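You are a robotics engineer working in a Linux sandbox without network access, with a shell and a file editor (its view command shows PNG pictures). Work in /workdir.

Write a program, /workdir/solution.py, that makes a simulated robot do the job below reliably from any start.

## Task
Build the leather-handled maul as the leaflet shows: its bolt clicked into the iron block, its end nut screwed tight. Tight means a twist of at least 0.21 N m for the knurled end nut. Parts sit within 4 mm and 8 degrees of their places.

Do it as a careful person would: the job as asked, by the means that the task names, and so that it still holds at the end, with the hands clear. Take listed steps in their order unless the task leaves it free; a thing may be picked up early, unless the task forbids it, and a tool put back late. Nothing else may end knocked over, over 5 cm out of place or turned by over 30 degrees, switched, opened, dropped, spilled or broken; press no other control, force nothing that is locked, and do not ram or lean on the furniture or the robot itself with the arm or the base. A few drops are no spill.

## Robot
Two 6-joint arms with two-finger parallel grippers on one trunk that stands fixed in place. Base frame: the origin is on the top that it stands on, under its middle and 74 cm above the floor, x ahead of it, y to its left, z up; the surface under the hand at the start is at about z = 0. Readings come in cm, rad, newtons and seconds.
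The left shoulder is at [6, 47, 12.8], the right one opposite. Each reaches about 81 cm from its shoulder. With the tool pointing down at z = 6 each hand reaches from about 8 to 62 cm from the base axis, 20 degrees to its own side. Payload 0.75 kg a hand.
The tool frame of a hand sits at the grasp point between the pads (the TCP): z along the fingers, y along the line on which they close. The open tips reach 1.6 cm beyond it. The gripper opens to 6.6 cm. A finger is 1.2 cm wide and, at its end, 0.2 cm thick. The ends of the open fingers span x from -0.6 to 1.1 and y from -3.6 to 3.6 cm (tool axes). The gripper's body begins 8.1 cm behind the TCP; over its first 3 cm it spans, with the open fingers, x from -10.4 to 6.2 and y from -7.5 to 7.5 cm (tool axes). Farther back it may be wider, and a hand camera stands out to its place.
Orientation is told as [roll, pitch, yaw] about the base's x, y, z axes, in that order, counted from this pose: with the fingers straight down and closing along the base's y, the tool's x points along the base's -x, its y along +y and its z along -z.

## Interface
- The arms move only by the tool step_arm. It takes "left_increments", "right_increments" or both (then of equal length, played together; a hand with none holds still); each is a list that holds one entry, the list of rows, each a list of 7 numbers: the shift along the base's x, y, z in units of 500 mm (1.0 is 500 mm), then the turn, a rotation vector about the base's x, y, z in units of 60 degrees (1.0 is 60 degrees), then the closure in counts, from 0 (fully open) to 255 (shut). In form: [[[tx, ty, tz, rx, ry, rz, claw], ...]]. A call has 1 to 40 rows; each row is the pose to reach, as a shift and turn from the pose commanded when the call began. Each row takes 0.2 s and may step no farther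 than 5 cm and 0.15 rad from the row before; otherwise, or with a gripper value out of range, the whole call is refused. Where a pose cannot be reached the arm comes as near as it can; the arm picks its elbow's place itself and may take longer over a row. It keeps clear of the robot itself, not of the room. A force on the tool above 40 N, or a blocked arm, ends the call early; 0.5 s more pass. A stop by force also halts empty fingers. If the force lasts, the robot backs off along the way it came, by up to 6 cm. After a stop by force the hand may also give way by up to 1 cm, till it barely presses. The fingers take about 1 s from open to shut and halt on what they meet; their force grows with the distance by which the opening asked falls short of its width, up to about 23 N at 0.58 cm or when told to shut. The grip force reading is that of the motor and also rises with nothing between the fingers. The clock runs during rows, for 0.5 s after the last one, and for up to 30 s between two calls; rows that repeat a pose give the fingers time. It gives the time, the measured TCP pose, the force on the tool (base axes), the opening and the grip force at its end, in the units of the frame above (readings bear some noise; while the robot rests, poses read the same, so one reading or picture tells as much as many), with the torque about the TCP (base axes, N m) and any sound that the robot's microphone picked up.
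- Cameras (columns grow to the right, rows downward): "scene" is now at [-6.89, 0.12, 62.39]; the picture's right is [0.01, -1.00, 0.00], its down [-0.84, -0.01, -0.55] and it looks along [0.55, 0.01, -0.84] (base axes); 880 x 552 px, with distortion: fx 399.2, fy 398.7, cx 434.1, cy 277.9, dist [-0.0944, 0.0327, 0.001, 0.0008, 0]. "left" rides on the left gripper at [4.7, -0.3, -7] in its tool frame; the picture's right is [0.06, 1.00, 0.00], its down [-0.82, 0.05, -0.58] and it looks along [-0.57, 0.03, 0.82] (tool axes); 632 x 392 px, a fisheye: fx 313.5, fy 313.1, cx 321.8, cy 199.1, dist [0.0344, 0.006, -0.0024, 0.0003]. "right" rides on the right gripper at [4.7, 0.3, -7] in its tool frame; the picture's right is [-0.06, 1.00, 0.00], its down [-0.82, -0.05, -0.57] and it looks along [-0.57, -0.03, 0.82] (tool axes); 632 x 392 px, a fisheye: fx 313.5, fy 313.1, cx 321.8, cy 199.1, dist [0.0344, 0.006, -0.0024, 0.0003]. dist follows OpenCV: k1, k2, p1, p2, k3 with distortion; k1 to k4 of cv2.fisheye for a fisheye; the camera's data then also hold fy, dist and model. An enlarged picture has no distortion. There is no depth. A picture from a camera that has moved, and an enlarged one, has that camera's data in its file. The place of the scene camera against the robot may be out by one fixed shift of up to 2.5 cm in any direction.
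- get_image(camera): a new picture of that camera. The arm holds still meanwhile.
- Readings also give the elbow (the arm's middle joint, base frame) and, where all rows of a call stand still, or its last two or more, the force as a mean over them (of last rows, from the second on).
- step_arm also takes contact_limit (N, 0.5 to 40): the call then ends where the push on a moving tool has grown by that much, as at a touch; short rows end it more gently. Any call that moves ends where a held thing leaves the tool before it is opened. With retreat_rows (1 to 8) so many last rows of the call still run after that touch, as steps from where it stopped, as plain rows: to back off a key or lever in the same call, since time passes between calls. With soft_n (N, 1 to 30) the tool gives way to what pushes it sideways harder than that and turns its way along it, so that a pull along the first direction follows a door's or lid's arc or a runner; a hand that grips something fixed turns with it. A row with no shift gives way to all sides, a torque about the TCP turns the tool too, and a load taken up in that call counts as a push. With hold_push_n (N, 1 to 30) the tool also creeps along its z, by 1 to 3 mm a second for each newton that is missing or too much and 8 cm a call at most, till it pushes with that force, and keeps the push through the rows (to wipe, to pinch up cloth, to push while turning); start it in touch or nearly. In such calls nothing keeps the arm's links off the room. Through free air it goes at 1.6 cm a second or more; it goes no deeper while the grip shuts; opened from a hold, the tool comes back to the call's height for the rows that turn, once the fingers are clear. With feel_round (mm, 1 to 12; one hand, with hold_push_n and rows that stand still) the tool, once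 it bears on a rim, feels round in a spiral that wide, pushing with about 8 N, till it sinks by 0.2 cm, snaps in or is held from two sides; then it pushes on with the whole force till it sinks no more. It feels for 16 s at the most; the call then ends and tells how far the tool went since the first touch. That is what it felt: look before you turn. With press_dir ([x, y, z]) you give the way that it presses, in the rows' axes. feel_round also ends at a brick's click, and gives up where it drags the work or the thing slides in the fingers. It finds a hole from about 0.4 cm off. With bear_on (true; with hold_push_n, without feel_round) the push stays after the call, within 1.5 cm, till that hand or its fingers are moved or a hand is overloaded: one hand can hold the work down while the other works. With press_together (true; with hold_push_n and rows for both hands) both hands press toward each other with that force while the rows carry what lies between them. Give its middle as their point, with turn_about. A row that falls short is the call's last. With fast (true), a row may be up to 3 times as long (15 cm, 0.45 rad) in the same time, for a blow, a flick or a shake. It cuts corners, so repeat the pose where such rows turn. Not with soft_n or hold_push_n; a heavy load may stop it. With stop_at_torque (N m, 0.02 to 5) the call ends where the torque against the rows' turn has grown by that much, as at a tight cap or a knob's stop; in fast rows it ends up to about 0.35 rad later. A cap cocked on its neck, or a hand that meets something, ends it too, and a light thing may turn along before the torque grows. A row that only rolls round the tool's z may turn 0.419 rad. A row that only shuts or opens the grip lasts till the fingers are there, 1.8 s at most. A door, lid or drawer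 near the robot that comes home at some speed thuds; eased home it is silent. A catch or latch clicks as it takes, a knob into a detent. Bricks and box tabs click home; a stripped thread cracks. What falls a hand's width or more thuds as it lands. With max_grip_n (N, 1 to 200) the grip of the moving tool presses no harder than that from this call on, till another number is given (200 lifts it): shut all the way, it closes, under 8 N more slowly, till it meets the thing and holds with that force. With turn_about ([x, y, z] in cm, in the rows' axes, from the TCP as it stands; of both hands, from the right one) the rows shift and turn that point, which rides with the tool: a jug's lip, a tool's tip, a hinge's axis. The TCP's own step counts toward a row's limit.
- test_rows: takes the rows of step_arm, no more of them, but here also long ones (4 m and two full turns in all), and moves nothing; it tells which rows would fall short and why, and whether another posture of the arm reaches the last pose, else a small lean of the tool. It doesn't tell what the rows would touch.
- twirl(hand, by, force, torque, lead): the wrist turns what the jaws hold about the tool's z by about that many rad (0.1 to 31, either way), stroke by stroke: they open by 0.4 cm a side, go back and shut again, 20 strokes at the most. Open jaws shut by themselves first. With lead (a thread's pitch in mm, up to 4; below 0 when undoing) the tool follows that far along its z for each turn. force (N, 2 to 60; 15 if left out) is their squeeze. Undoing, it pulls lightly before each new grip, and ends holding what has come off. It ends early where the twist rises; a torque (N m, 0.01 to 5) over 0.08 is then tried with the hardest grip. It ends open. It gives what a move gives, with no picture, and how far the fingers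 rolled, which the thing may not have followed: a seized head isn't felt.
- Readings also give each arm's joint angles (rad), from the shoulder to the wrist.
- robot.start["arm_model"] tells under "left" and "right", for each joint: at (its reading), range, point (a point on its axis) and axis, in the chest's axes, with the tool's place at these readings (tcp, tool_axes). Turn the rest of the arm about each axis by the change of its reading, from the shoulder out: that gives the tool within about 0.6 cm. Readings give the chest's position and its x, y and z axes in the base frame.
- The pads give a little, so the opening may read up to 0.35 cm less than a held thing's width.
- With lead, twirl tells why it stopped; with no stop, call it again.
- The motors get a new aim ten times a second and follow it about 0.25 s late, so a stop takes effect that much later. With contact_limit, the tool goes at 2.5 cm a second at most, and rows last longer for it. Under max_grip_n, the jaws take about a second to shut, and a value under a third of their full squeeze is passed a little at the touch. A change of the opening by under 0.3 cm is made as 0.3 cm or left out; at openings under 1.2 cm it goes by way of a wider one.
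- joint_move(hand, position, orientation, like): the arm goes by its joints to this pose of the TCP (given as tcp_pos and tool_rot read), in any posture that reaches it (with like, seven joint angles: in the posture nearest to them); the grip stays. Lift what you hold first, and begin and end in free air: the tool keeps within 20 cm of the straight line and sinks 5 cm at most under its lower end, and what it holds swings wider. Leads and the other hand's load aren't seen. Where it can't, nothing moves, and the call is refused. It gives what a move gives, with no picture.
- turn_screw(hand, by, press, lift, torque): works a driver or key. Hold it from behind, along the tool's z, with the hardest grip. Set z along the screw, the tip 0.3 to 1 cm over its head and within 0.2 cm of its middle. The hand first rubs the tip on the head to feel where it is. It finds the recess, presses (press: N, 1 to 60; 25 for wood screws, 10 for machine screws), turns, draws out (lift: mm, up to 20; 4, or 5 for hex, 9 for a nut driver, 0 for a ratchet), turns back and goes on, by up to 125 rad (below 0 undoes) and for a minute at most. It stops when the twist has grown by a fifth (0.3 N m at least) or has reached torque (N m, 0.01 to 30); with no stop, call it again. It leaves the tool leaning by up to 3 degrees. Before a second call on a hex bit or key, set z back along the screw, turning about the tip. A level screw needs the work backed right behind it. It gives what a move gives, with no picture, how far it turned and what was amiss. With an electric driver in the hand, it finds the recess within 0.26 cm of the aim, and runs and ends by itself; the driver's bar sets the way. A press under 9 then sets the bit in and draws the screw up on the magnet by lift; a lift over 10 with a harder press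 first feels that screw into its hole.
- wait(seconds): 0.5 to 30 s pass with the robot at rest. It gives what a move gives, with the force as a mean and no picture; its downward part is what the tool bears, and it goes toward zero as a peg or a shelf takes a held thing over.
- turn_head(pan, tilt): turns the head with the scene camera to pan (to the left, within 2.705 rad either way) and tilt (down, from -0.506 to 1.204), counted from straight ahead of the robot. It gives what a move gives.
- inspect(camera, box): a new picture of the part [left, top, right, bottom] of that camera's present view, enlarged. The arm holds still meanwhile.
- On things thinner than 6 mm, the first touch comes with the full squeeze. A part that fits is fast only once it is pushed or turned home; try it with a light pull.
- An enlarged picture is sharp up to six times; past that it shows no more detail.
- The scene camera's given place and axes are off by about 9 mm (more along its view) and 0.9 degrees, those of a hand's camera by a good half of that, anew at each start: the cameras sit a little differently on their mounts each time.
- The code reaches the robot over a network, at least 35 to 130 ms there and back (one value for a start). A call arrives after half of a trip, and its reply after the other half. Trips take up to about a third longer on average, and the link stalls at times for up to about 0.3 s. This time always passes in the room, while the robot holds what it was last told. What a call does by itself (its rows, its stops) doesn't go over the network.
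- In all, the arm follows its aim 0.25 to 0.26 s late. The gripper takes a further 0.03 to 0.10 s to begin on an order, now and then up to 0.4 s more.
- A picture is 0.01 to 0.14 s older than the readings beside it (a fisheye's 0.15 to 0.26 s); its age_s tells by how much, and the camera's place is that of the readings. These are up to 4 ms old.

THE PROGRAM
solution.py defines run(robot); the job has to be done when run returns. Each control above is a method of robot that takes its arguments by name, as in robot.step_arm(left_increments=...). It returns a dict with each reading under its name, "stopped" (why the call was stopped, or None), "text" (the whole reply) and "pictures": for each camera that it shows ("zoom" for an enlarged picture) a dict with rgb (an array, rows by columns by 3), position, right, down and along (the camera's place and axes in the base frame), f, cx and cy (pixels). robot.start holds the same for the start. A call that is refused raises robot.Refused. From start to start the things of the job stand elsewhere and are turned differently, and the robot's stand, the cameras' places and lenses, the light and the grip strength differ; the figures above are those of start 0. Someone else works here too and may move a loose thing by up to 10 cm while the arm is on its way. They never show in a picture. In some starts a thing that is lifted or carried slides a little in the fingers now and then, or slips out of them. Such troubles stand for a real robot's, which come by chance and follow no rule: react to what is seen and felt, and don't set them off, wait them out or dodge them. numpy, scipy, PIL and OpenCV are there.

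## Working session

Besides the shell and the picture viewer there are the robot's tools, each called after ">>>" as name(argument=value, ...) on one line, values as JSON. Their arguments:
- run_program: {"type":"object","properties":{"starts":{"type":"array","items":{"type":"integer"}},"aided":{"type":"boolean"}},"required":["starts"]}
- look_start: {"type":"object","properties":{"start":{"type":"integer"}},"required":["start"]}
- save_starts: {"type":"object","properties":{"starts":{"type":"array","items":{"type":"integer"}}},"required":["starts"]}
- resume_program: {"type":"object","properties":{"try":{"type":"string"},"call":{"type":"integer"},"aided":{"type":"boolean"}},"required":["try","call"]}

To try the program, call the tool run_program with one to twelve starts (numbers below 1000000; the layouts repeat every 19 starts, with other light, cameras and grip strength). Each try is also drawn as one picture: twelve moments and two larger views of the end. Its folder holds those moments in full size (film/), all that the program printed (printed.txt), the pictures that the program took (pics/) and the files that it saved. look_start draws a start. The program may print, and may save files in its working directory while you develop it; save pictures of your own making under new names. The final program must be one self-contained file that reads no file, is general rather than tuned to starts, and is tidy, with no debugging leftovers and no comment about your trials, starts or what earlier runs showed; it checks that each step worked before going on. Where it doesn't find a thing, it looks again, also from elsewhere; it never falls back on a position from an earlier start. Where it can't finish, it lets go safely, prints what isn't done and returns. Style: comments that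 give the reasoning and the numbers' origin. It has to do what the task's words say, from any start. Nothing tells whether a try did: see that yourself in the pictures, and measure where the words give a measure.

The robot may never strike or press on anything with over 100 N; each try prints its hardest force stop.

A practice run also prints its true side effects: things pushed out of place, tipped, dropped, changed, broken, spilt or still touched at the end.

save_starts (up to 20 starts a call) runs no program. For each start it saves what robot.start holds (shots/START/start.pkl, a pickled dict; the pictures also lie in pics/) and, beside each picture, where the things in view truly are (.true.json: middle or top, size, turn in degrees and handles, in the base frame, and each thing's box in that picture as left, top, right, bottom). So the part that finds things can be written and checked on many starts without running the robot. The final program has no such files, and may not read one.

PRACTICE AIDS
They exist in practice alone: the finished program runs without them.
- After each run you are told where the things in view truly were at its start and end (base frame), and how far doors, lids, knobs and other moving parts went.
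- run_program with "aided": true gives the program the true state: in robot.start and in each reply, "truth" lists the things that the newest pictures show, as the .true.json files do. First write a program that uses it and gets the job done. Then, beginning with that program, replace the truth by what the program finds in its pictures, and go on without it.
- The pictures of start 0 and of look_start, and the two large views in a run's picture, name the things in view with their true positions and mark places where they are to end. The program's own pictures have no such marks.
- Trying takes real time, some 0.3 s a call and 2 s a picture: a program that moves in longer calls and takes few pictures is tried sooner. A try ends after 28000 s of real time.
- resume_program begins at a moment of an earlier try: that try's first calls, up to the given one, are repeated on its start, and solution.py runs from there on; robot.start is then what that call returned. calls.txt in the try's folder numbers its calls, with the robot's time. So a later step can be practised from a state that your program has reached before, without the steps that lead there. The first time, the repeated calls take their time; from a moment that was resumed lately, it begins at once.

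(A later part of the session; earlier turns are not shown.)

```bash
cd /workdir; sed -n 561,800p src/70_job.py; cat src/80_run.py src/90_dev.py; cat build.py; cat xe.py
```

```text
        self.hover(arm, BOSS_TOP + 1.8, SOCKET_FLOOR - 1,
                   sorted(headings, key=lambda heading: abs(wrap(heading - self.work_heading(arm)))))
        self.enter(arm, held, fixed, BOSS_TOP, 0.8, 0.07, (2, 3, 4, 4), keyed=True)
        arm.heard = []
        self.slide(arm, self.on_axis(arm, SOCKET_FLOOR + 0.1, keyed=True), 0.3, touching=True)
        # The catch takes some 17 N. If the fingers slide down the shank, they come to bear on the head.
        for push in (8, 14, 20, 24, 28, 28):
            if not arm.heard:
                self.slide(arm, arm.pose, touching=True, push=-push * UP)
                note('push', push, arm.heard, self.height(arm), arm.force, truth(self.robot, 'bolt'))
        clicked = bool(arm.heard)
        self.slide(arm, arm.pose, touching=True)
        if not clicked:
            raise Trouble('the bolt does not click')
        self.let_go(arm)
        self.withdraw(arm, 4.5)

    def onto_bolt(self, arm, bottom, depth, headings):
        shapes = [self.held.kind.shape]
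        self.hover(arm, BOLT_TOP + 2.2, bottom, headings)
        self.find_in_hand(arm, shapes)
        play = 0.35 if self.held.kind is NYLON else 0.07  # its bore is the core's size
        self.enter(arm, shapes, self.maul.post(BOLT_TOP), BOLT_TOP, depth, play, (0, 0.7, 1))  # 3 N would tip the block

    def thread(self, arm, kind):
        foot = self.maul.seat(kind)
        self.onto_bolt(arm, self.lowest(arm, foot), 1.0,
                       [self.work_heading(arm, aside) for aside in (0.5, 0.65, 0.35, 0.8, 0.2, -0.4, 0)])
        if kind is NYLON:
            self.slide(arm, self.on_axis(arm, foot + CORE.height + 0.7), 1.5)
            self.enter(arm, [kind.shape], [CORE.shape.raised(-CORE.height)], foot + CORE.height, 1.0, 0.1, (0, 1, 2))
        self.slide(arm, self.on_axis(arm, self.lowest(arm, foot)), 1.0, touching=True)
        note('lowered', self.height(arm) - foot, arm.opening)
        self.let_go(arm)
        self.withdraw(arm, kind.radius + 4)

    # -- the nut

    def swing(self, arm, height, aside, **options):
        """Turns the hand about the bolt, to `aside` from the arm's own line."""
        pose = self.on_axis(arm, height, arm.bearing(self.maul.place) + aside)
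        self.slide(arm, pose, 3.0, about=apply(arm.pose, self.in_hand[:3, 3]), **options)

    def can_swing(self, arm, half):
        headings = arm.bearing(self.maul.place) + (half + 0.1) * np.array([-1, 0, 1])
        height = self.maul.top + self.gap + 1.0 + 0.4 * self.attempt  # up there, the arm is about at full stretch
        return all(arm.solve(self.on_axis(arm, height, heading)) is not None for heading in headings)

    def start_nut(self, arm):
        """Sets the nut on the thread and, lightly pressed down, turns it on."""
        height, bearing = BOLT_TOP - LEAD_IN, arm.bearing(self.maul.place)
        first = max(self.work_heading(arm), bearing)  # it is turned clockwise from there
        self.gap = height - self.maul.top
        self.onto_bolt(arm, height, LEAD_IN, first + np.array([0, 0.15, -0.15, 0.3, 0.5]))
        start = wrap(heading_of(arm.pose) - bearing)
        end = next((aside for aside in np.arange(-0.95, start, 0.15)
                    if arm.line(self.on_axis(arm, height, bearing + aside - 0.1), about=self.maul.place) is not None), start)
        self.swing(arm, height, end, touching=True, push=-3 * UP)
        note('nut', start, end, truth(self.robot, 'nut'), truth(self.robot, 'iron'))
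        self.swing(arm, height, end, touching=True)
        self.let_go(arm)
        self.withdraw(arm, 5)

    def steep_grip(self, half):
        """Chooses the arm and the least lean for strokes of `half` either way, and gives the arm.

        The fingertips' edges have to lie square across the nut. With the
        fingers' faces on it, their taper would pull the maul over as they slip.
        """
        for tilt in np.radians(np.arange(0, 41, 4)):
            axes = hand_axes(0, tilt)
            self.in_hand = np.linalg.inv(frame(0.8 * UP - axes @ FINGER_END, axes))
            for arm in self.nearest_first(self.maul.place):
                if self.can_swing(arm, half):
                    note('steep', arm.side, np.degrees(tilt))
                    return arm
        raise Trouble('no arm reaches the nut')

    def over_nut(self, arm):
        """A pose with the fingertips clear over the nut; the hand leans more if it has to, to get that high."""
        pose = self.on_axis(arm, self.maul.top + self.gap + 3, arm.bearing(self.maul.place))
        poses = [moved(pose, turn=-more * pose[:3, 1], about=apply(pose, FINGER_END)) for more in (0, 0.1, 0.2, 0.35)]
        return next((pose for pose in poses if arm.solve(pose) is not None), poses[-1])

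    def find_nut(self, arm, reach):
        """Finds the top of the maul from above, and the gap under the nut."""
        level = self.maul.top
        pose = frame(apply(self.axis[arm.side], level * UP))
        view = arm.look([pose[:3, 3] - UP, pose[:3, 3] + 2.5 * UP], 2 + reach)
        fits = [(find(view, Group(*self.maul.post(level)[:-1], NUT.shape.raised(gap)), pose,
                      [reach] * 3 + [0.01, 0.01, 1e-3], reach, reach, arm.fingers(0.08), (10, 5, 3, 2.5)), gap)
                for gap in np.unique(np.maximum(self.gap + np.array([-0.07, 0, 0.07]), 0))]
        fit, gap = max(fits, key=lambda entry: entry[0].support)
        note('nut seen', [round(float(f.support), 2) for f, _ in fits], 'gap', gap, difference(pose, fit.pose)[:3], truth(self.robot, 'nut'))
        if fit.support < 0.3:
            raise Trouble('the nut is not to be seen on the bolt')
        self.axis[arm.side], self.gap = frame(fit.pose[:3, 3] - level * UP), gap

    def felt_twist(self, arm):
        """The twist on the nut, from the last joint's torque less that joint's own friction."""
        return -(arm.torque @ arm.pose[:3, 2]) / -arm.pose[2, 2] - WRIST_FRICTION

    def screw(self, half, steps, finished):
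        """Turns the nut on in strokes of `half` either way till finished(twists); gives each stroke's twist."""
        arm = self.steep_grip(half)
        self.park(self.other(arm))
        self.go(arm, self.over_nut(arm), 5.0)
        self.find_nut(arm, 1.0 + 0.3 * self.attempt)
        self.slide(arm, self.on_axis(arm, self.maul.top + self.gap + 0.3), 1.0)
        twists = []
        while not finished(twists):
            self.swing(arm, self.maul.top + self.gap, half)
            self.find_nut(arm, 0.4)
            height = self.maul.top + self.gap
            off = (np.linalg.inv(self.axis[arm.side]) @ arm.pose @ self.in_hand)[:3, 3] - height * UP
            if np.hypot(*off[:2]) > 0.2 or abs(off[2]) > 0.35:
                self.swing(arm, height, half)
            arm.grip(0)
            if abs(arm.opening - 2 * NUT.radius) > 0.4:
                raise Trouble('the fingers missed the nut')
            self.gap, felt = max(0, self.gap - PITCH * half / np.pi), []
            for aside in np.linspace(half, -half, steps + 1)[1:]:
                self.swing(arm, self.maul.top + self.gap, aside, touching=True)
                felt.append(self.felt_twist(arm))
            twists.append(max(felt))
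            note('stroke', 'off', off, 'felt', np.array(felt), [(t[1]) for n in ('nut', 'pommel', 'iron') for t in truth(self.robot, n)], self.robot.last[arm.side + '_finger_force'])
            arm.grip(4.6)
        self.slide(arm, self.over_nut(arm), about=apply(arm.pose, FINGER_END))
        return twists

    def tighten(self):
        """Runs the nut down in long strokes, then tightens it in short ones, feeling the twist as it goes."""
        if self.gap > 0.01:
            self.screw(0.95, 1, lambda twists: len(twists) > 24 or self.gap < 0.01 or max(twists, default=0) > 0.13)
        checkpoint(self, 'rundown')

        def tight(twists):
            return np.sum(np.array(twists) > 1.25 * TIGHT) >= 3 or np.sum(np.array(twists) > 0.13) >= 6

        self.twist = max(self.screw(0.6, 8, lambda twists: len(twists) > 12 or tight(twists)))
        if self.twist < TIGHT or self.gap > 0.15:
            raise Trouble('the nut has taken %.2f N m, and stands %.1f mm over the pommel' % (self.twist, 10 * self.gap))

    # -- the whole

    def get_clear(self):
        """Takes the hands away from the work; a held part is lifted off the bolt."""
        for arm in self.arms.values():
            if arm is self.holder:
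                self.rise(arm, arm.pose[2, 3] + (5 if BOLT in self.to_do else max(0, BOLT_TOP + 2 - self.height(arm))))
            elif arm is not self.watcher and arm.pose[2, 3] < 27:
                arm.grip(FULL_OPENING)
                self.withdraw(arm, 6)

    def recover(self):
        """Looks round again after trouble: anything may have been moved."""
        self.get_clear()
        if self.holder and self.attempt % 4 == 0 and self.held.kind is not BOLT:  # a new hold may do better
            self.put_back(self.holder)
        self.survey()
        if self.axis:
            free = self.other(self.holder) if self.holder else self.nearest_first(self.maul.place)[0]
            if self.see_block(free, 2):
                self.set_axis()

    def persist(self, step, remedy):
        """Runs a step, and after any trouble the remedy and the step again; tells whether it came off."""
        for self.attempt in range(8):
            try:
                if self.attempt:
                    remedy()
                step()
                return True
            except Exception as trouble:  # a refused call or a fit that breaks down is met in the same way
                print('Trouble: %s.' % trouble)
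                note('TROUBLE', trouble, '' if isinstance(trouble, Trouble) else __import__('traceback').format_exc())
        return False

    def prepare(self):
        for arm in self.arms.values():
            if not arm.mounted:
                arm.find_mount(self.robot.get_image(camera=arm.side)['pictures'][arm.side])
        if self.maul is None:
            self.survey()
        self.calibrate()
        self.set_axis()
        checkpoint(self, 'cal')

    def wake(self):
        for arm in self.arms.values():
            arm.find_mount(self.robot.start['pictures'][arm.side])
            self.rise(arm, 28)  # over all that may stand on the table

    def put_on(self, kind):
        if self.holder is None:
            self.fetch(kind)
        arm = self.holder
        self.watch(self.other(arm))
        if kind is BOLT:
            return self.set_bolt(arm)
        self.threading = arm
        if kind is NUT:
            self.start_nut(arm)
        else:
            self.thread(arm, kind)
        if not self.seated(kind):
            self.lost[kind] = self.maul.place  # so that its twin is not taken in its stead
            raise Trouble('the %s is not in its place' % kind.name)

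    def fit_next(self):
        kind = self.to_do[0]
        # A part that left the fingers on the bolt may have slid down to its place.
        if self.holder or not self.threading or not self.seated(kind):
            self.put_on(kind)
        self.lost.pop(kind, None)
        if kind is NUT:
            self.tighten()
        self.maul.add(kind)
        self.to_do, self.threading = self.to_do[1:], None
        checkpoint(self, 'left%02d' % len(self.to_do))

    def put_away(self):
        if self.holder:
            self.put_back(self.holder)
        for arm in self.arms.values():
            self.park(arm)

    def build(self):
        going = self.axis or self.persist(self.wake, self.get_clear) and self.persist(self.prepare, self.recover)
        while going and self.to_do:
            going = self.persist(self.fit_next, self.recover)
        if self.to_do:
            self.persist(self.get_clear, self.get_clear)
        self.persist(self.put_away, self.get_clear)


def run(robot):
    job = Job(robot)
    job.build()
    if job.to_do:
        print('Not done. Still to be fitted: %s.' % ', '.join(kind.name for kind in job.to_do))
    else:
        print('The maul is built, and its nut has taken %.2f N m.' % job.twist)
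import pickle, os, time, base64, zlib
np.set_printoptions(precision=2, suppress=True, linewidth=200)
LOG = []; CALLS = [0]; T0 = time.time()
def note(*a):
    a = [np.round(x, 2) if isinstance(x, (float, np.ndarray)) else x for x in a]
    with open('notes.txt', 'a') as f: print('[%d]' % CALLS[0], *a, file=f)
class Recorder:
    def __init__(s, robot): s.r = robot; s.start = robot.start; s.Refused = robot.Refused; s.last = robot.start; s.truth = robot.start.get('truth')
    def __getattr__(s, name):
        def call(**kw):
            r = getattr(s.r, name)(**kw); CALLS[0] += 1
            if r.get('truth'): s.truth = r['truth']
            for p in r.get('pictures', {}).values(): p['call'] = CALLS[0]
            if 'left_tcp_pos' in r: s.last = r
            if r.get('stopped'): note('STOPPED', r['stopped'])
            for k in r:
                if 'sound' in k or 'heard' in k: note('SOUND', k, r[k])
            LOG.append(dict(call=CALLS[0], name=name, kw=kw, r={k: v for k, v in r.items() if k != 'pictures'}))
            return r
        return call
_view_init = View.__init__
def _vi(s, picture, pose=None):
    _view_init(s, picture, pose); s.call = picture.get('call', 0)
View.__init__ = _vi
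_find = find
def find(view, shape, pose, *a, **k):
    t = time.process_time(); f = _find(view, shape, pose, *a, **k)
    LOG.append(dict(call=view.call, name='find', cam=view.pose.copy(), args=pickle_shapes((shape, pose, a, k)), pose=f.pose.copy(), support=f.support, cov=f.covariance))
    d = difference(pose, f.pose)
    note('  find', view.call, 'sup', f.support, 'd', d[:3], np.degrees(d[3:]).round(1), 't', time.process_time() - t)
    return f
def pickle_shapes(o):
    if isinstance(o, (list, tuple)): return type(o)(pickle_shapes(x) for x in o)
    if isinstance(o, dict): return {k: pickle_shapes(x) for k, x in o.items()}
    if type(o).__name__ in ('Turned', 'Lines', 'Group', 'Prism'): return {'__cls__': type(o).__name__, **pickle_shapes(o.__dict__)}
    return o
class _P(pickle.Pickler):
    def persistent_id(s, o):
        if isinstance(o, Recorder): return 'robot'
        if isinstance(o, Kind): return 'kind:' + o.name
        if isinstance(o, type) and o.__name__ in globals() and globals()[o.__name__] is o and o.__module__ == Job.__module__: return 'cls:' + o.__name__
    def reducer_override(s, o):
        if type(o).__module__ == Job.__module__ and not isinstance(o, type) and hasattr(o, '__dict__'):
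            d = dict(o.__dict__)
            if isinstance(o, View): d['smoothed'] = {}; d['rgb'] = np.zeros(d['rgb'].shape, np.uint8)
            import copyreg
            return copyreg._reconstructor, (type(o), object, None), d
        return NotImplemented
def checkpoint(job, name):
    import io
    b = io.BytesIO(); _P(b, 4).dump(job)
    with open('ck_%s_%d.txt' % (name, CALLS[0]), 'w') as f: f.write(base64.b64encode(zlib.compress(b.getvalue())).decode())
    note('CHECKPOINT', name, 'robot t', job.robot.last['time'], 'real', time.time() - T0)
def restore(robot, text, calls):
    import io
    class U(pickle.Unpickler):
        def persistent_load(s, i):
            if i == 'robot': return robot
            if i[:4] == 'cls:': return globals()[i[4:]]
            return next(v for v in globals().values() if isinstance(v, Kind) and v.name == i[5:])
    CALLS[0] = calls
    return U(io.BytesIO(zlib.decompress(base64.b64decode(text)))).load()
def truth_things(robot, noise=0.8):
    T = robot.truth; T = T['things'] if isinstance(T, dict) else T; rng = np.random.default_rng(0); sh = rng.normal(0, noise, 2); out = []
    names = {'iron': BLOCK, 'nylon': NYLON, 'plate': PLATE, 'ferrule': FERRULE, 'core': CORE, 'tan ': TAN, 'black': BLACK, 'red ': RED, 'pommel': POMMEL, 'bolt': BOLT, 'nut': NUT}
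    for t in T:
        for n, k in names.items():
            if n in t['name']: out.append(Thing(k, frame([*(np.array(t['centre'][:2]) + sh), t['foot_top_z'][0]])))
    return out
def truth(robot, name, near=None):
    T = robot.truth or []; T = T['things'] if isinstance(T, dict) else T
    if name == 'head': name = 'nylon'
    return [(t['centre'], t['yaw'], t['tilt'], t['foot_top_z'][0]) for t in T if name in t['name'] and (near is None or np.hypot(*(t['centre'] - near)[:2]) < 3)]
def run(robot):
    robot = Recorder(robot)
    try: experiment(robot)
    except Exception:
        import traceback; note(traceback.format_exc()); print(traceback.format_exc()[-80:])
    finally:
        note('END real', time.time() - T0, 'robot', robot.last['time'])
        pickle.dump(LOG, open('log.pkl', 'wb'))
import sys,glob,os,re
src=''.join(open(f).read() for f in sorted(glob.glob('src/[0-8]*.py')))
if len(sys.argv)>1:
    src+=open('src/90_dev.py').read()+open(sys.argv[1]).read()
    if len(sys.argv)>2:
        f=glob.glob(sys.argv[2])[-1]; n=int(f[:-4].split('_')[-1]); src+='\nCK=(%r,%d)\n'%(open(f).read(),n); print('resume call',n,f)
else:
    src=re.sub(r'(?m)^ *(note|checkpoint)\(.*\n','',src)
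    assert not re.search(r'\b(note|checkpoint|truth)\b',src)
open('solution.py','w').write(src.rstrip()+'\n'); compile(src,'solution.py','exec')
def experiment(robot):
    job = restore(robot, *CK) if 'CK' in globals() else Job(robot)
    rng = np.random.default_rng(int(abs(robot.start['left_tcp_pos'][0]) * 1000) + SEED)
    take = Bench.take; done = set()
    def dropping(self, arm, thing, plan):
        take(self, arm, thing, plan)
        kind = thing.kind; key = len(self.to_do)
        note('LIFTED', truth(robot, kind.name.split()[-1]) if kind is BOLT else '')
        if kind is BOLT and key in done: robot.get_image(camera='scene'); note('LIFTED', truth(robot, 'bolt'))
        if key in done: return
        done.add(key)
        if rng.random() > CHANCE.get(kind.name, CHANCE['*']): return
        if rng.random() < FORCED or kind is BOLT:
            for _ in range(200):
                place = thing.place + rng.normal(0, 2, 3); place[2] = rng.uniform(8, 12)
                pose = frame(place, hand_axes(arm.bearing(place) + rng.uniform(-1, 1), rng.uniform(0.3, 1.2)) @ rotation(rng.uniform(-3, 3) * UP))
                lean = lean_of(pose @ self.in_hand)
                if not (0.2 < lean < 0.5 if kind is BOLT else lean > (1.9 if kind in (FERRULE, POMMEL) else 1.2)): continue
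                if self.room.allows(arm, pose, 1.5): self.go(arm, pose); break
        self.let_go(arm); robot.wait(seconds=2)
        self.lost[kind] = apply(arm.pose, FINGER_END)
        raise Trouble('DROPPED %s' % kind.name)
    Bench.take = dropping
    if not job.axis:
        job.persist(job.wake, job.get_clear); job.persist(job.prepare, job.recover)
    while len(job.to_do) > UNTIL and job.persist(job.fit_next, job.recover): pass
    if len(job.to_do) > UNTIL: print('FAILED', len(job.to_do)); job.persist(job.get_clear, job.get_clear)
    job.persist(job.put_away, job.get_clear)
SEED = 0
CHANCE = {'*': 0.4, 'bolt': 0}
FORCED = 0.4
UNTIL = 0
```

```bash
cd /workdir; cat nn.sh; ./nn.sh 029_start62 200 | grep -n -v -E "moved|  find" | tail -90
```

```text
#!/bin/bash
grep -v -E '  find|moved' runs/$1*/notes.txt | sed 's/np.True_/1/g; s/np.False_/0/g; s/^runs.//; s/.notes.txt//' | cut -c1-${2:-200}
296:[548] examine end nut [(4.3, 0.54, [15.9, -34.1, 1.9], 93)] None [([16.5, -33.8, 1.8], -80.0, 90, 0.2)]
297:[550] examine end nut [(5.7, 0.7, [15.7, -33.9, 1.6], 88)] (0.7, [15.9, -34.0, 1.7], 88) [([16.5, -33.8, 1.8], -80.0, 90, 0.2)]
298:[552] plan right end nut 1.36 -48.88 55.0
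299:[554] see end nut 0.49 [ 0.06 -0.06 -0.01] z -0.01 lean 88.04
300:[556] see end nut 0.48 [0.01 0.08 0.03] z 0.02 lean 88.74
301:[557] miss [-0.14 -0.07 -0.12]
302:[558] took end nut [ 4. 55.] gap 2.8 squeeze 31.2
303:[559] STOPPED stopped in row 6 (right hand): the held thing left the tool; the commanded pose is now the measured one
304:[560] TROUBLE the end nut slipped out of the fingers 
305:[567] lost end nut [(0.53, [31.6, 25.8, 0.8], 7), (0.39, [34.6, 27.9, 2.1], 128), (0.53, [34.3, -11.7, 2.1], 91), (0.3, [30.4, 10.8, 1.9], 23)]
306:[569] lost end nut [(0.75, [17.3, -34.9, 1.4], 91), (0.68, [15.8, -32.8, 2.5], 66), (0.51, [35.8, -12.9, 2.0], 90), (0.3, [34.2, -15.6, 2.1], 77)]
307:[571] lost end nut [(0.45, [28.9, 25.9, 2.7], 147), (0.43, [35.5, 29.1, 2.3], 54), (0.42, [33.1, 14.8, 2.1], 127), (0.36, [33.3, 20.3, 1.9], 127)]
308:[571] survey [('end n', 0.75, [16.4, -35.0, 1.4], 'lying'), ('iron ', 0.64, [31.8, -7.1, 0.0])]
309:[573] see iron block 0.53 [ 0.24 -0.25 -0.1 ] z -0.01 lean 0.23
310:[575] see iron block 0.53 [-0.22  0.25  0.07] z 0.07 lean 0.2
311:[577] examine end nut [(2.4, 0.49, [17.0, -32.2, 1.3], 79)] None [([16.6, -33.1, 1.9], -81.0, 90, -0.2)]
312:[579] examine end nut [(5.9, 0.71, [15.9, -33.1, 1.6], 88)] (0.71, [15.9, -33.2, 1.5], 88) [([16.6, -33.1, 1.9], -81.0, 90, -0.2)]
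313:[581] plan right end nut 1.37 -50.27 55.0
314:[583] see end nut 0.51 [ 0.18 -0.09  0.26] z 0.26 lean 87.0
315:[585] see end nut 0.5 [-0.03  0.11 -0.04] z 0.22 lean 89.0
316:[586] miss [-0.01 -0.14 -0.06]
317:[587] took end nut [ 4. 55.] gap 2.8 squeeze 30.9
318:[588] LIFTED 
319:[590] in hand 0.74 1 [ 0.2  -0.01 -0.06] [-0.67  0.53 -0.01]
320:[592] sight [0.74 0.65 0.7  0.61] rel [-0.13  0.1   2.3 ] lean [ 0.8 -0.5] yaw -19.9 hand [1.13 0.05 1.95] post [32.06 -6.94 22.69]
321:[595] sight [0.76 0.5  0.75 0.61] rel [-0.04 -0.08  0.58] lean [ 0.2 -0.1] yaw -20.0 hand [1.09 0.04 2.06] post [32.07 -6.76 22.68]
322:[598] sight [0.77 0.43 0.75 0.6 ] rel [-0.02  0.02  0.51] lean [ 0.1 -0.3] yaw -19.8 hand [1.07 0.03 2.09] post [32.17 -6.78 22.69]
323:[601] sight [0.78 0.47 0.74 0.62] rel [-0.07 -0.08 -0.13] lean [0.5 0.3] yaw -19.8 hand [ 0.94 -0.1   2.33] post [32.32 -6.51 22.65]
324:[602] nut -0.01 -0.95 [([31.7, -6.9, 23.4], -39.0, 0, 22.5)] [([31.7, -7.0, 1.8], 103.0, 0, 0.0)]
325:[606] seat end nut 0.79 [ 0.09 -0.17  0.09] [([31.7, -7.0, 23.4], -40.0, 0, 22.5)]
326:[606] steep right 0.0
327:[609] nut seen [0.54, 0.56, 0.55] gap 0.7 [-0.28 -0.63 -0.1 ] [([31.7, -7.0, 23.4], -40.0, 0, 22.5)]
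328:[612] nut seen [0.54, 0.52, 0.5] gap 0.63 [-0.    0.06  0.06] [([31.7, -7.0, 23.4], -40.0, 0, 22.5)]
329:[614] stroke off [-0.08 -0.13 -0.22] felt [0.] [-149.0, -16.0, 103.0] 31.6
330:[617] nut seen [0.53, 0.53, 0.49] gap 0.58 [-0.05  0.05  0.  ] [([31.7, -7.0, 23.4], -149.0, 0, 22.4)]
331:[619] stroke off [-0.13  0.08 -0.19] felt [0.03] [103.0, -16.0, 103.0] 31.1
332:[622] nut seen [0.53, 0.53, 0.49] gap 0.54 [-0.   -0.    0.04] [([31.7, -7.0, 23.3], 103.0, 0, 22.4)]
333:[624] stroke off [-0.02  0.18 -0.09] felt [0.02] [-6.0, -16.0, 103.0] 31.1
334:[627] nut seen [0.53, 0.54, 0.49] gap 0.49 [ 0.06 -0.   -0.05] [([31.7, -7.0, 23.3], -6.0, 0, 22.3)]
335:[629] stroke off [-0.04  0.08  0.02] felt [0.02] [-115.0, -16.0, 103.0] 31.2
336:[632] nut seen [0.53, 0.53, 0.5] gap 0.45 [-0.03 -0.03  0.02] [([31.7, -7.0, 23.2], -115.0, 0, 22.3)]
337:[634] stroke off [ 0.04  0.09 -0.12] felt [-0.03] [137.0, -17.0, 103.0] 30.9
338:[637] nut seen [0.54, 0.52, 0.51] gap 0.33 [ 0.04 -0.02 -0.  ] [([31.7, -7.0, 23.2], 137.0, 0, 22.3)]
339:[639] stroke off [-0.01  0.01  0.06] felt [0.01] [27.0, -17.0, 103.0] 31.2
340:[642] nut seen [0.52, 0.52, 0.53] gap 0.36 [-0.03  0.05 -0.06] [([31.7, -7.0, 23.2], 27.0, 0, 22.2)]
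341:[644] stroke off [ 0.06 -0.03 -0.09] felt [0.04] [-81.0, -17.0, 103.0] 31.5
342:[647] nut seen [0.53, 0.54, 0.49] gap 0.31 [-0.    0.02  0.04] [([31.7, -7.0, 23.1], -81.0, 0, 22.2)]
343:[649] stroke off [ 0.1   0.02 -0.02] felt [0.04] [169.0, -17.0, 103.0] 31.0
344:[652] nut seen [0.54, 0.53, 0.49] gap 0.2 [ 0.03 -0.05  0.03] [([31.7, -7.0, 23.1], 169.0, 0, 22.1)]
345:[654] stroke off [-0.06  0.16  0.01] felt [-0.01] [60.0, -17.0, 103.0] 30.9
346:[657] nut seen [0.51, 0.54, 0.54] gap 0.22 [ 0.   -0.03 -0.06] [([31.7, -7.0, 23.0], 60.0, 0, 22.1)]
347:[659] stroke off [ 0.06 -0.1  -0.05] felt [0.02] [-47.0, -17.0, 103.0] 31.7
348:[662] nut seen [0.54, 0.51, 0.5] gap 0.11 [-0.04  0.09  0.14] [([31.7, -7.0, 23.0], -47.0, 0, 22.0)]
349:[664] stroke off [-0.05 -0.02 -0.01] felt [-0.] [-158.0, -17.0, 103.0] 31.2
350:[667] nut seen [0.52, 0.55, 0.52] gap 0.06 [ 0.01 -0.05 -0.1 ] [([31.7, -7.0, 22.9], -158.0, 0, 22.0)]
351:[669] stroke off [ 0.05 -0.01  0.09] felt [0.01] [94.0, -17.0, 103.0] 30.3
352:[672] nut seen [0.55, 0.55, 0.52] gap 0.02 [ 0.03 -0.02  0.08] [([31.7, -7.0, 22.9], 94.0, 0, 21.9)]
353:[674] stroke off [ 0.02  0.03 -0.04] felt [0.02] [-13.0, -17.0, 103.0] 31.0
354:[676] CHECKPOINT rundown robot t 1631.6 real 5055.18
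355:[676] steep right 0.0
356:[678] nut seen [0.47, 0.46] gap 0.0 [-0.04 -0.   -0.12] [([31.7, -7.0, 22.8], -13.0, 0, 21.9)]
357:[681] nut seen [0.54, 0.52] gap 0.0 [-0.    0.04  0.  ] [([31.7, -7.0, 22.8], -13.0, 0, 21.9)]
358:[690] stroke off [ 0.06 -0.11 -0.07] felt [-0.02  0.01  0.   -0.01  0.03  0.04  0.02  0.03] [-82.0, -17.0, 103.0] 31.0
359:[693] nut seen [0.52, 0.51] gap 0.0 [ 0.06 -0.01  0.01] [([31.7, -7.0, 22.8], -82.0, 0, 21.9)]
360:[703] stroke off [-0.05 -0.19 -0.26] felt [ 0.04 -0.03 -0.01 -0.03 -0.01 -0.   -0.01 -0.04] [-150.0, -17.0, 103.0] 30.8
361:[706] nut seen [0.52, 0.5] gap 0.0 [-0.03 -0.02  0.04] [([31.7, -7.0, 22.8], -150.0, 0, 21.8)]
362:[715] stroke off [-0.07  0.01 -0.03] felt [ 0.01 -0.03 -0.04 -0.03 -0.01 -0.01  0.04  0.04] [141.0, -17.0, 103.0] 31.0
363:[718] nut seen [0.51, 0.5] gap 0.0 [-0.05  0.06  0.02] [([31.7, -7.0, 22.8], 141.0, 0, 21.8)]
364:[727] stroke off [ 0.05 -0.03 -0.11] felt [-0.01  0.04  0.07  0.07  0.09  0.15  0.13  0.2 ] [73.0, -22.0, 103.0] 30.8
365:[730] nut seen [0.52, 0.52] gap 0.0 [ 0.08 -0.05 -0.03] [([31.7, -7.0, 22.7], 73.0, 0, 21.8)]
366:[739] stroke off [-0.07  0.18  0.01] felt [0.22 0.3  0.25 0.35 0.42 0.39 0.36 0.17] [30.0, -40.0, 97.0] 31.4
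367:[742] nut seen [0.39, 0.34] gap 0.0 [ 0.02 -0.4  -0.25] [([31.7, -7.5, 22.7], 30.0, 0, 21.8)]
368:[752] stroke off [-0.06  0.34  0.3 ] felt [ 0.15  0.09  0.43  0.39  0.18  0.21  0.1  -0.03] [14.0, -55.0, 88.0] 31.4
369:[755] nut seen [0.19, 0.19] gap 0.07 [ 0.23  0.04 -0.5 ] [([31.7, -8.3, 22.7], 14.0, 0, 21.8)]
370:[755] TROUBLE the nut is not to be seen on the bolt 
371:[778] survey [('iron ', 0.65, [32.8, -9.3, 0.0])]
372:[780] see iron block 0.5 [-0.76  1.01 -0.05] z -0.05 lean 0.3
373:[782] see iron block 0.55 [-0.19  0.21  0.11] z 0.06 lean 0.26
374:[785] seat end nut 0.69 [ 0.19 -0.53 -0.01] [([31.7, -8.3, 22.7], 14.0, 0, 21.8)]
375:[785] CHECKPOINT rundown robot t 1818.7 real 6145.05
376:[785] steep right 0.0
377:[788] nut seen [0.51, 0.48] gap 0.0 [ 0.18 -0.34 -0.18] [([31.7, -8.3, 22.7], 14.0, 0, 21.8)]
378:[791] nut seen [0.49, 0.46] gap 0.0 [0.09 0.01 0.12] [([31.7, -8.3, 22.7], 14.0, 0, 21.8)]
379:[800] stroke off [-0.07 -0.   -0.11] felt [0.43 0.28 0.14 0.1  0.43 0.31 0.2  0.08] [6.0, -63.0, 87.0] 30.6
380:[803] nut seen [0.51, 0.47] gap 0.0 [-0.   -0.03 -0.1 ] [([31.7, -8.3, 22.7], 6.0, 0, 21.8)]
381:[812] stroke off [ 0.04  0.1  -0.03] felt [0.11 0.41 0.27 0.19 0.08 0.41 0.33 0.14] [0.0, -69.0, 87.0] 30.7
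382:[815] nut seen [0.52, 0.49] gap 0.0 [-0.08  0.04  0.06] [([31.7, -8.3, 22.7], 0.0, 0, 21.8)]
383:[824] stroke off [ 0.04 -0.   -0.11] felt [0.17 0.2  0.4  0.26 0.12 0.26 0.35 0.29] [-6.0, -74.0, 86.0] 30.7
384:[826] CHECKPOINT left00 robot t 1889.8 real 6495.45
385:[827] END real 6500.52 robot 1893.1
```

```bash
cd /workdir; ./nn.sh 029_start64 220 | grep -v -E "moved|  find" | tail -60; ls runs/029_start64
```

```text
[226] examine core weight [(0.5, 0.34, [17.0, 30.2, 2.7], 103)] None [([31.9, 14.8, 1.9], 59.0, 90, -0.3)]
[228] examine core weight [(2.1, 0.37, [21.1, 29.0, 2.2], 90)] None [([31.9, 14.8, 1.9], 59.0, 90, -0.3)]
[230] examine core weight [] None [([31.9, 14.8, 1.9], 59.0, 90, -0.3)]
[232] examine core weight [(1.7, 0.39, [15.7, 26.0, 3.0], 97)] None [([31.9, 14.8, 1.9], 59.0, 90, -0.3)]
[232] TROUBLE the core weight is not where it seemed to be 
[237] lost core weight [(0.61, [32.6, 14.7, 2.3], 89), (0.52, [31.2, 27.3, 2.3], 61), (0.32, [29.9, 24.6, 3.1], 34), (0.31, [29.1, 7.9, 2.0], 94)]
[239] lost core weight []
[241] lost core weight [(0.63, [32.1, 14.0, 2.2], 89), (0.47, [32.9, 7.6, 2.3], 90), (0.39, [31.2, 24.5, 2.8], 55), (0.34, [21.9, 26.4, 2.7], 67)]
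[243] lost core weight []
[245] lost core weight [(0.46, [22.2, 25.9, 2.0], 67), (0.38, [19.3, 25.9, 2.1], 67), (0.27, [17.5, 21.9, 3.0], 66)]
[247] lost core weight [(0.62, [32.7, 14.6, 2.1], 89), (0.51, [30.1, 24.7, 3.1], 37), (0.38, [22.8, 27.2, 2.2], 61), (0.23, [33.2, 25.8, 2.0], 93)]
[249] lost core weight []
[251] lost core weight [(0.62, [32.3, 14.4, 2.1], 89), (0.47, [32.6, 7.9, 1.8], 91), (0.44, [29.5, 24.4, 3.4], 33), (0.32, [32.2, 26.6, 2.8], 65)]
[253] lost core weight []
[255] lost core weight [(0.44, [31.0, 24.5, 2.9], 54)]
[255] survey [('end n', 0.8, [27.4, -41.9, 0.4]), ('ferru', 0.8, [21.4, 9.7, 0.4]), ('nylon', 0.78, [30.2, 9.9, 0.4]), ('end p', 0.77, [21.5, 17.3, 0.4]), ('tan r', 0.76, [30.1, -21.9, 0.4]), ('iron ', 0.74, [28.9, -6.9,
[257] see iron block 0.75 [ 0.06 -0.11  0.03] z 0.0 lean 0.18
[259] see iron block 0.71 [-0.01  0.12 -0.01] z -0.0 lean 0.03
[261] examine core weight [(2.5, 0.44, [34.0, -11.9, 1.0], 40)] None [([31.9, 14.8, 1.9], 59.0, 90, -0.3)]
[263] examine core weight [(4.1, 0.49, [43.3, -13.6, 2.7], 84)] None [([31.9, 14.8, 1.9], 59.0, 90, -0.3)]
[263] TROUBLE the core weight is not where it seemed to be 
[268] lost core weight [(0.6, [32.7, 14.7, 2.3], 89), (0.53, [31.3, 27.3, 2.2], 61), (0.44, [30.0, 24.8, 3.3], 36), (0.3, [29.2, 8.0, 1.8], 94)]
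[270] lost core weight []
[272] lost core weight [(0.62, [32.2, 14.0, 2.0], 89), (0.46, [32.2, 7.6, 2.0], 90), (0.37, [32.3, 26.2, 2.8], 67), (0.34, [21.9, 26.4, 2.8], 67)]
[274] lost core weight []
[276] lost core weight [(0.46, [22.1, 25.8, 2.3], 67), (0.38, [19.0, 25.9, 2.3], 67), (0.27, [17.5, 21.8, 3.0], 66)]
[278] lost core weight [(0.63, [32.7, 14.6, 2.1], 89), (0.37, [30.6, 25.3, 3.4], 59), (0.38, [23.0, 27.1, 2.3], 61), (0.27, [19.7, 27.0, 2.7], 61)]
[280] lost core weight []
[282] lost core weight [(0.62, [32.1, 14.3, 2.3], 89), (0.47, [33.3, 7.9, 2.0], 91), (0.28, [30.9, 26.1, 3.1], 71), (0.35, [22.1, 26.7, 2.9], 65)]
[284] lost core weight []
[286] lost core weight [(0.45, [31.1, 24.3, 2.7], 54)]
[286] survey [('ferru', 0.8, [21.0, 9.2, 0.4]), ('end n', 0.79, [27.4, -41.9, 0.4]), ('nylon', 0.79, [30.2, 9.9, 0.4]), ('end p', 0.76, [21.4, 17.3, 0.4]), ('tan r', 0.76, [30.1, -21.9, 0.4]), ('iron ', 0.74, [28.8, -6.9
[288] see iron block 0.74 [-0.06 -0.06  0.04] z 0.04 lean 0.14
[290] see iron block 0.72 [ 0.08 -0.07 -0.1 ] z -0.06 lean 0.14
[293] examine core weight [(1.5, 0.37, [33.1, 30.5, 1.9], 76)] None [([31.9, 14.8, 1.9], 59.0, 90, -0.3)]
[295] examine core weight [(1.1, 0.37, [31.8, 30.3, 1.3], 59)] (0.37, [32.7, 30.4, 1.9], 76) [([31.9, 14.8, 1.9], 59.0, 90, -0.3)]
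[297] examine core weight [(3.2, 0.45, [29.8, 25.8, 1.4], 73)] (0.37, [32.7, 30.4, 1.9], 76) [([31.9, 14.8, 1.9], 59.0, 90, -0.3)]
[299] examine core weight [(3.8, 0.47, [32.2, 24.6, 0.7], 11)] (0.37, [32.7, 30.4, 1.9], 76) [([31.9, 14.8, 1.9], 59.0, 90, -0.3)]
[299] TROUBLE the core weight is not where it seemed to be 
[304] lost core weight [(0.62, [32.7, 14.8, 2.2], 89), (0.51, [30.7, 26.8, 3.2], 61), (0.34, [29.1, 7.9, 2.2], 85), (0.27, [32.0, 8.0, 1.5], 94)]
[306] lost core weight []
[308] lost core weight [(0.63, [32.2, 14.0, 2.0], 89), (0.43, [22.1, 26.6, 2.3], 66), (0.28, [30.6, 25.6, 3.1], 70), (0.29, [29.2, 15.4, 2.0], 91)]
[310] lost core weight []
[312] lost core weight [(0.47, [22.0, 25.8, 2.4], 67), (0.39, [19.1, 25.9, 2.2], 67), (0.27, [17.4, 21.8, 3.2], 66)]
[314] lost core weight [(0.61, [32.8, 14.6, 2.0], 89), (0.38, [30.6, 25.3, 3.4], 60), (0.38, [22.8, 27.2, 2.2], 61), (0.29, [19.7, 26.8, 3.0], 61)]
[316] lost core weight []
[318] lost core weight [(0.62, [32.4, 14.4, 1.9], 89), (0.48, [32.8, 7.9, 1.5], 90), (0.39, [29.4, 24.4, 3.5], 33), (0.34, [22.1, 26.7, 3.0], 65)]
[320] lost core weight []
[322] lost core weight [(0.63, [21.4, 26.2, 2.7], 69), (0.41, [31.2, 24.7, 2.6], 54)]
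[322] survey [('ferru', 0.79, [21.0, 9.2, 0.4]), ('nylon', 0.78, [30.2, 10.0, 0.4]), ('end n', 0.78, [27.4, -42.0, 0.4]), ('tan r', 0.77, [30.1, -21.9, 0.4]), ('end p', 0.76, [21.2, 16.1, 0.4]), ('tan r', 0.75, [23.2, -2
[324] see iron block 0.75 [-0.04  0.08  0.04] z -0.01 lean 0.12
[326] see iron block 0.71 [-0.02  0.02  0.02] z 0.01 lean 0.05
[329] examine core weight [(3.6, 0.48, [15.6, 26.8, 1.2], 91)] None [([31.9, 14.8, 1.9], 59.0, 90, -0.3)]
[331] examine core weight [(0.5, 0.32, [21.2, 26.4, 2.9], 92)] (0.48, [15.7, 27.0, 2.1], 91) [([31.9, 14.8, 1.9], 59.0, 90, -0.3)]
[334] examine core weight [(3.7, 0.48, [20.1, 24.8, 1.0], 75)] (0.48, [15.7, 27.0, 2.1], 91) [([31.9, 14.8, 1.9], 59.0, 90, -0.3)]
[336] examine core weight [(0.4, 0.36, [22.4, 20.0, 2.7], 61)] (0.48, [15.7, 27.0, 2.1], 91) [([31.9, 14.8, 1.9], 59.0, 90, -0.3)]
[338] plan left core weight 0.62 60.22 55.0
[340] see core weight 0.1 [ 0.34 -0.81 -1.2 ] z -1.2 lean 92.11
[340] TROUBLE the core weight is not where it was 
[344] END real 2968.92 robot 1366.0
calls.txt
ck_cal_47.txt
ck_left11_95.txt
ck_left12_71.txt
film
film.png
log.pkl
notes.txt
pics
printed.txt
solution.py
```

```bash
cd /workdir; ./nn.sh 029_start64 200 | grep -v -E "lost core|survey" | sed -n '/CHECKPOINT left11/,$p' | head -50; cat runs/029_start64/printed.txt
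```

```text
[95] CHECKPOINT left11 robot t 156.8 real 325.89
[95] plan left core weight 0.91 -26.49 55.0
[97] see core weight 0.69 [ 0.01 -0.1   0.09] z 0.09 lean 0.71
[99] see core weight 0.7 [-0.01 -0.   -0.03] z -0.01 lean 0.62
[100] miss [-0.01  0.04  0.04]
[101] took core weight [284.  55.] gap 2.97 squeeze 32.7
[102] LIFTED 
[106] TROUBLE DROPPED core weight 
[117] see iron block 0.74 [-0.1  -0.03  0.  ] z -0.03 lean 0.38
[119] see iron block 0.71 [0.03 0.03 0.03] z 0.01 lean 0.13
[122] examine core weight [(9.9, 0.59, [34.4, 13.3, 1.9], 90)] None [([31.9, 14.8, 1.9], 59.0, 90, -0.3)]
[124] examine core weight [(14.2, 0.72, [34.5, 13.3, 2.0], 90)] (0.72, [34.5, 13.3, 1.9], 90) [([31.9, 14.8, 1.9], 59.0, 90, -0.3)]
[126] plan left core weight inf 177.81 55.0
[128] plan right core weight inf 63.3 55.0
[128] TROUBLE no core weight can be reached 
[151] see iron block 0.75 [-0.02  0.06  0.04] z 0.04 lean 0.18
[153] see iron block 0.71 [ 0.02 -0.05 -0.07] z -0.03 lean 0.1
[156] examine core weight [(1.4, 0.34, [30.0, 28.8, 1.6], 72)] None [([31.9, 14.8, 1.9], 59.0, 90, -0.3)]
[158] examine core weight [(3.9, 0.54, [28.0, 29.7, 2.3], 71)] None [([31.9, 14.8, 1.9], 59.0, 90, -0.3)]
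[160] examine core weight [(3.3, 0.44, [33.6, 22.9, 1.8], 63)] (0.36, [29.7, 28.9, 1.1], 61) [([31.9, 14.8, 1.9], 59.0, 90, -0.3)]
[162] examine core weight [(1.2, 0.35, [32.3, 25.2, 1.9], 62)] (0.34, [29.1, 28.8, 1.3], 54) [([31.9, 14.8, 1.9], 59.0, 90, -0.3)]
[162] TROUBLE the core weight is not where it seemed to be 
[187] see iron block 0.74 [-0.05 -0.02  0.04] z 0.02 lean 0.22
[189] see iron block 0.71 [0.01 0.05 0.01] z 0.03 lean 0.02
[192] examine core weight [(9.3, 0.57, [34.4, 13.2, 1.9], 90)] None [([31.9, 14.8, 1.9], 59.0, 90, -0.3)]
[194] examine core weight [(14.4, 0.72, [34.5, 13.3, 2.0], 90)] (0.72, [34.5, 13.3, 1.9], 90) [([31.9, 14.8, 1.9], 59.0, 90, -0.3)]
[196] plan left core weight inf 177.84 55.0
[198] plan right core weight inf 63.29 55.0
[198] TROUBLE no core weight can be reached 
[221] see iron block 0.74 [ 0.02 -0.03 -0.03] z -0.01 lean 0.18
[223] see iron block 0.71 [-0.03  0.02 -0.02] z -0.03 lean 0.06
[226] examine core weight [(0.5, 0.34, [17.0, 30.2, 2.7], 103)] None [([31.9, 14.8, 1.9], 59.0, 90, -0.3)]
[228] examine core weight [(2.1, 0.37, [21.1, 29.0, 2.2], 90)] None [([31.9, 14.8, 1.9], 59.0, 90, -0.3)]
[230] examine core weight [] None [([31.9, 14.8, 1.9], 59.0, 90, -0.3)]
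[232] examine core weight [(1.7, 0.39, [15.7, 26.0, 3.0], 97)] None [([31.9, 14.8, 1.9], 59.0, 90, -0.3)]
[232] TROUBLE the core weight is not where it seemed to be 
[257] see iron block 0.75 [ 0.06 -0.11  0.03] z 0.0 lean 0.18
[259] see iron block 0.71 [-0.01  0.12 -0.01] z -0.0 lean 0.03
[261] examine core weight [(2.5, 0.44, [34.0, -11.9, 1.0], 40)] None [([31.9, 14.8, 1.9], 59.0, 90, -0.3)]
[263] examine core weight [(4.1, 0.49, [43.3, -13.6, 2.7], 84)] None [([31.9, 14.8, 1.9], 59.0, 90, -0.3)]
[263] TROUBLE the core weight is not where it seemed to be 
[288] see iron block 0.74 [-0.06 -0.06  0.04] z 0.04 lean 0.14
[290] see iron block 0.72 [ 0.08 -0.07 -0.1 ] z -0.06 lean 0.14
[293] examine core weight [(1.5, 0.37, [33.1, 30.5, 1.9], 76)] None [([31.9, 14.8, 1.9], 59.0, 90, -0.3)]
[295] examine core weight [(1.1, 0.37, [31.8, 30.3, 1.3], 59)] (0.37, [32.7, 30.4, 1.9], 76) [([31.9, 14.8, 1.9], 59.0, 90, -0.3)]
[297] examine core weight [(3.2, 0.45, [29.8, 25.8, 1.4], 73)] (0.37, [32.7, 30.4, 1.9], 76) [([31.9, 14.8, 1.9], 59.0, 90, -0.3)]
[299] examine core weight [(3.8, 0.47, [32.2, 24.6, 0.7], 11)] (0.37, [32.7, 30.4, 1.9], 76) [([31.9, 14.8, 1.9], 59.0, 90, -0.3)]
[299] TROUBLE the core weight is not where it seemed to be 
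[324] see iron block 0.75 [-0.04  0.08  0.04] z -0.01 lean 0.12
[326] see iron block 0.71 [-0.02  0.02  0.02] z 0.01 lean 0.05
Trouble: DROPPED core weight.
Trouble: no core weight can be reached.
Trouble: the core weight is not where it seemed to be.
Trouble: no core weight can be reached.
Trouble: the core weight is not where it seemed to be.
Trouble: the core weight is not where it seemed to be.
Trouble: the core weight is not where it seemed to be.
Trouble: the core weight is not where it was.
FAILED 11
```

View /workdir/runs/029_start64/film.png

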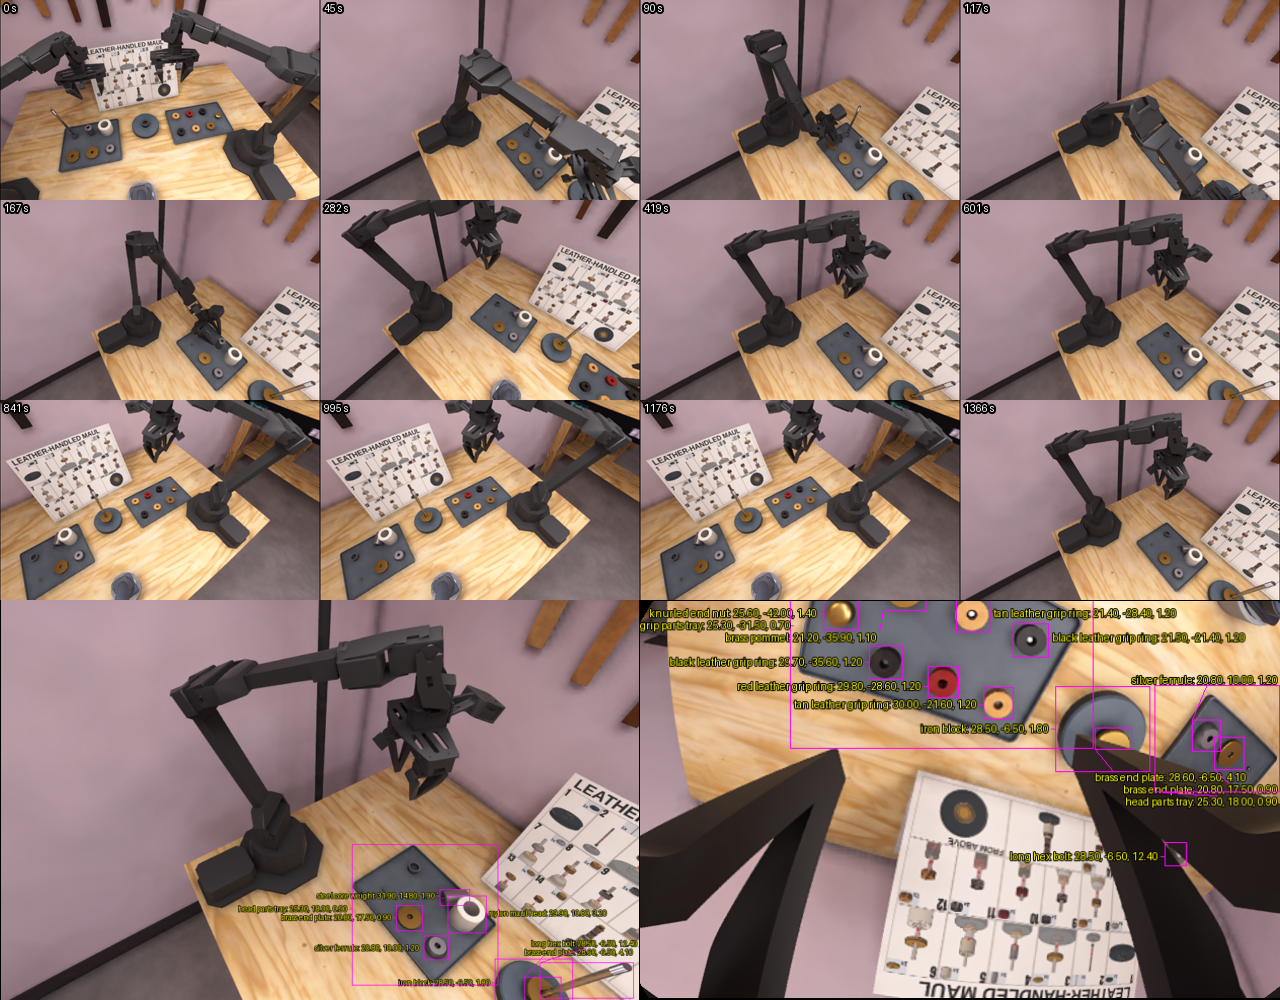

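```bash
cd /workdir; for s in 62 66 63 65; do echo == $s; ./nn.sh 029_start$s 130 | grep -E "TROUBLE|took|STOPPED" | grep -B2 -E "slipped" ; done
```

```text
== 62
[470] took pommel [284.  45.] gap 3.85 squeeze 30.5
[472] STOPPED stopped in row 7 (right hand): the held thing left the tool; the commanded pose is now the measured one
[473] TROUBLE the pommel slipped out of the fingers 
--
[558] took end nut [ 4. 55.] gap 2.8 squeeze 31.2
[559] STOPPED stopped in row 6 (right hand): the held thing left the tool; the commanded pose is now the measured one
[560] TROUBLE the end nut slipped out of the fingers 
== 66
[136] took core weight [296.  55.] gap 3.05 squeeze 32.7
[137] STOPPED stopped in row 9 (left hand): the held thing left the tool; the commanded pose is now the measured one
[138] TROUBLE the core weight slipped out of the fingers 
== 63
== 65
```

```bash
cd /workdir; for d in runs/026_start*; do echo $d $(grep -c . $d/printed.txt) $(grep -h TROUBLE $d/notes.txt | cut -c1-70 | tr '\n' ';'); done; cat tmp/ed.py; cat xa.py
```

```text
runs/026_start50 2 [218] TROUBLE the nylon head does not go on ;
runs/026_start51 1
runs/026_start52 7 [355] TROUBLE the end nut slipped out of the fingers ;[374] TROUBLE the end nut is out of reach ;[389] TROUBLE the end nut is not where it was ;[404] TROUBLE the end nut is not where it was ;[420] TROUBLE no end nut can be reached ;[435] TROUBLE the end nut is not where it was ;
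runs/026_start53 1
runs/026_start54 9 [353] TROUBLE the right arm cannot reach ;[384] TROUBLE the right arm cannot reach ;[415] TROUBLE the right arm cannot reach ;[446] TROUBLE the right arm cannot reach ;[477] TROUBLE the right arm cannot reach ;[508] TROUBLE the right arm cannot reach ;[539] TROUBLE the right arm cannot reach ;[570] TROUBLE the right arm cannot reach ;
runs/026_start55 1
runs/026_start56 1
runs/026_start57 1
runs/026_start58 2 [140] TROUBLE the nylon head slipped out of the fingers ;
runs/026_start59 1
runs/026_start60 5 [257] TROUBLE the nylon head does not go on ;[389] TROUBLE the nylon head does not go on ;[491] TROUBLE the nylon head does not go on ;[596] TROUBLE the nylon head does not go on ;
runs/026_start61 1
def sub(p,a,b,n=1):
    s=open(p).read(); assert s.count(a)==n,(a,s.count(a)); open(p,'w').write(s.replace(a,b))
J='/workdir/src/70_job.py'; R='/workdir/src/60_room.py'; P='/workdir/src/50_parts.py'; S='/workdir/src/55_survey.py'; A='/workdir/src/40_arm.py'; V='/workdir/src/30_vision.py'; G='/workdir/src/10_geometry.py'; H='/workdir/src/20_shapes.py'
def between(p,a,b,new):
    s=open(p).read(); i=s.index(a); j=s.index(b,i); open(p,'w').write(s[:i]+new+s[j:])
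def experiment(robot):
    job = restore(robot, *CK) if 'CK' in globals() else Job(robot)
    job.build()
    print('left', len(job.to_do), 'twist %.2f' % job.twist)
```

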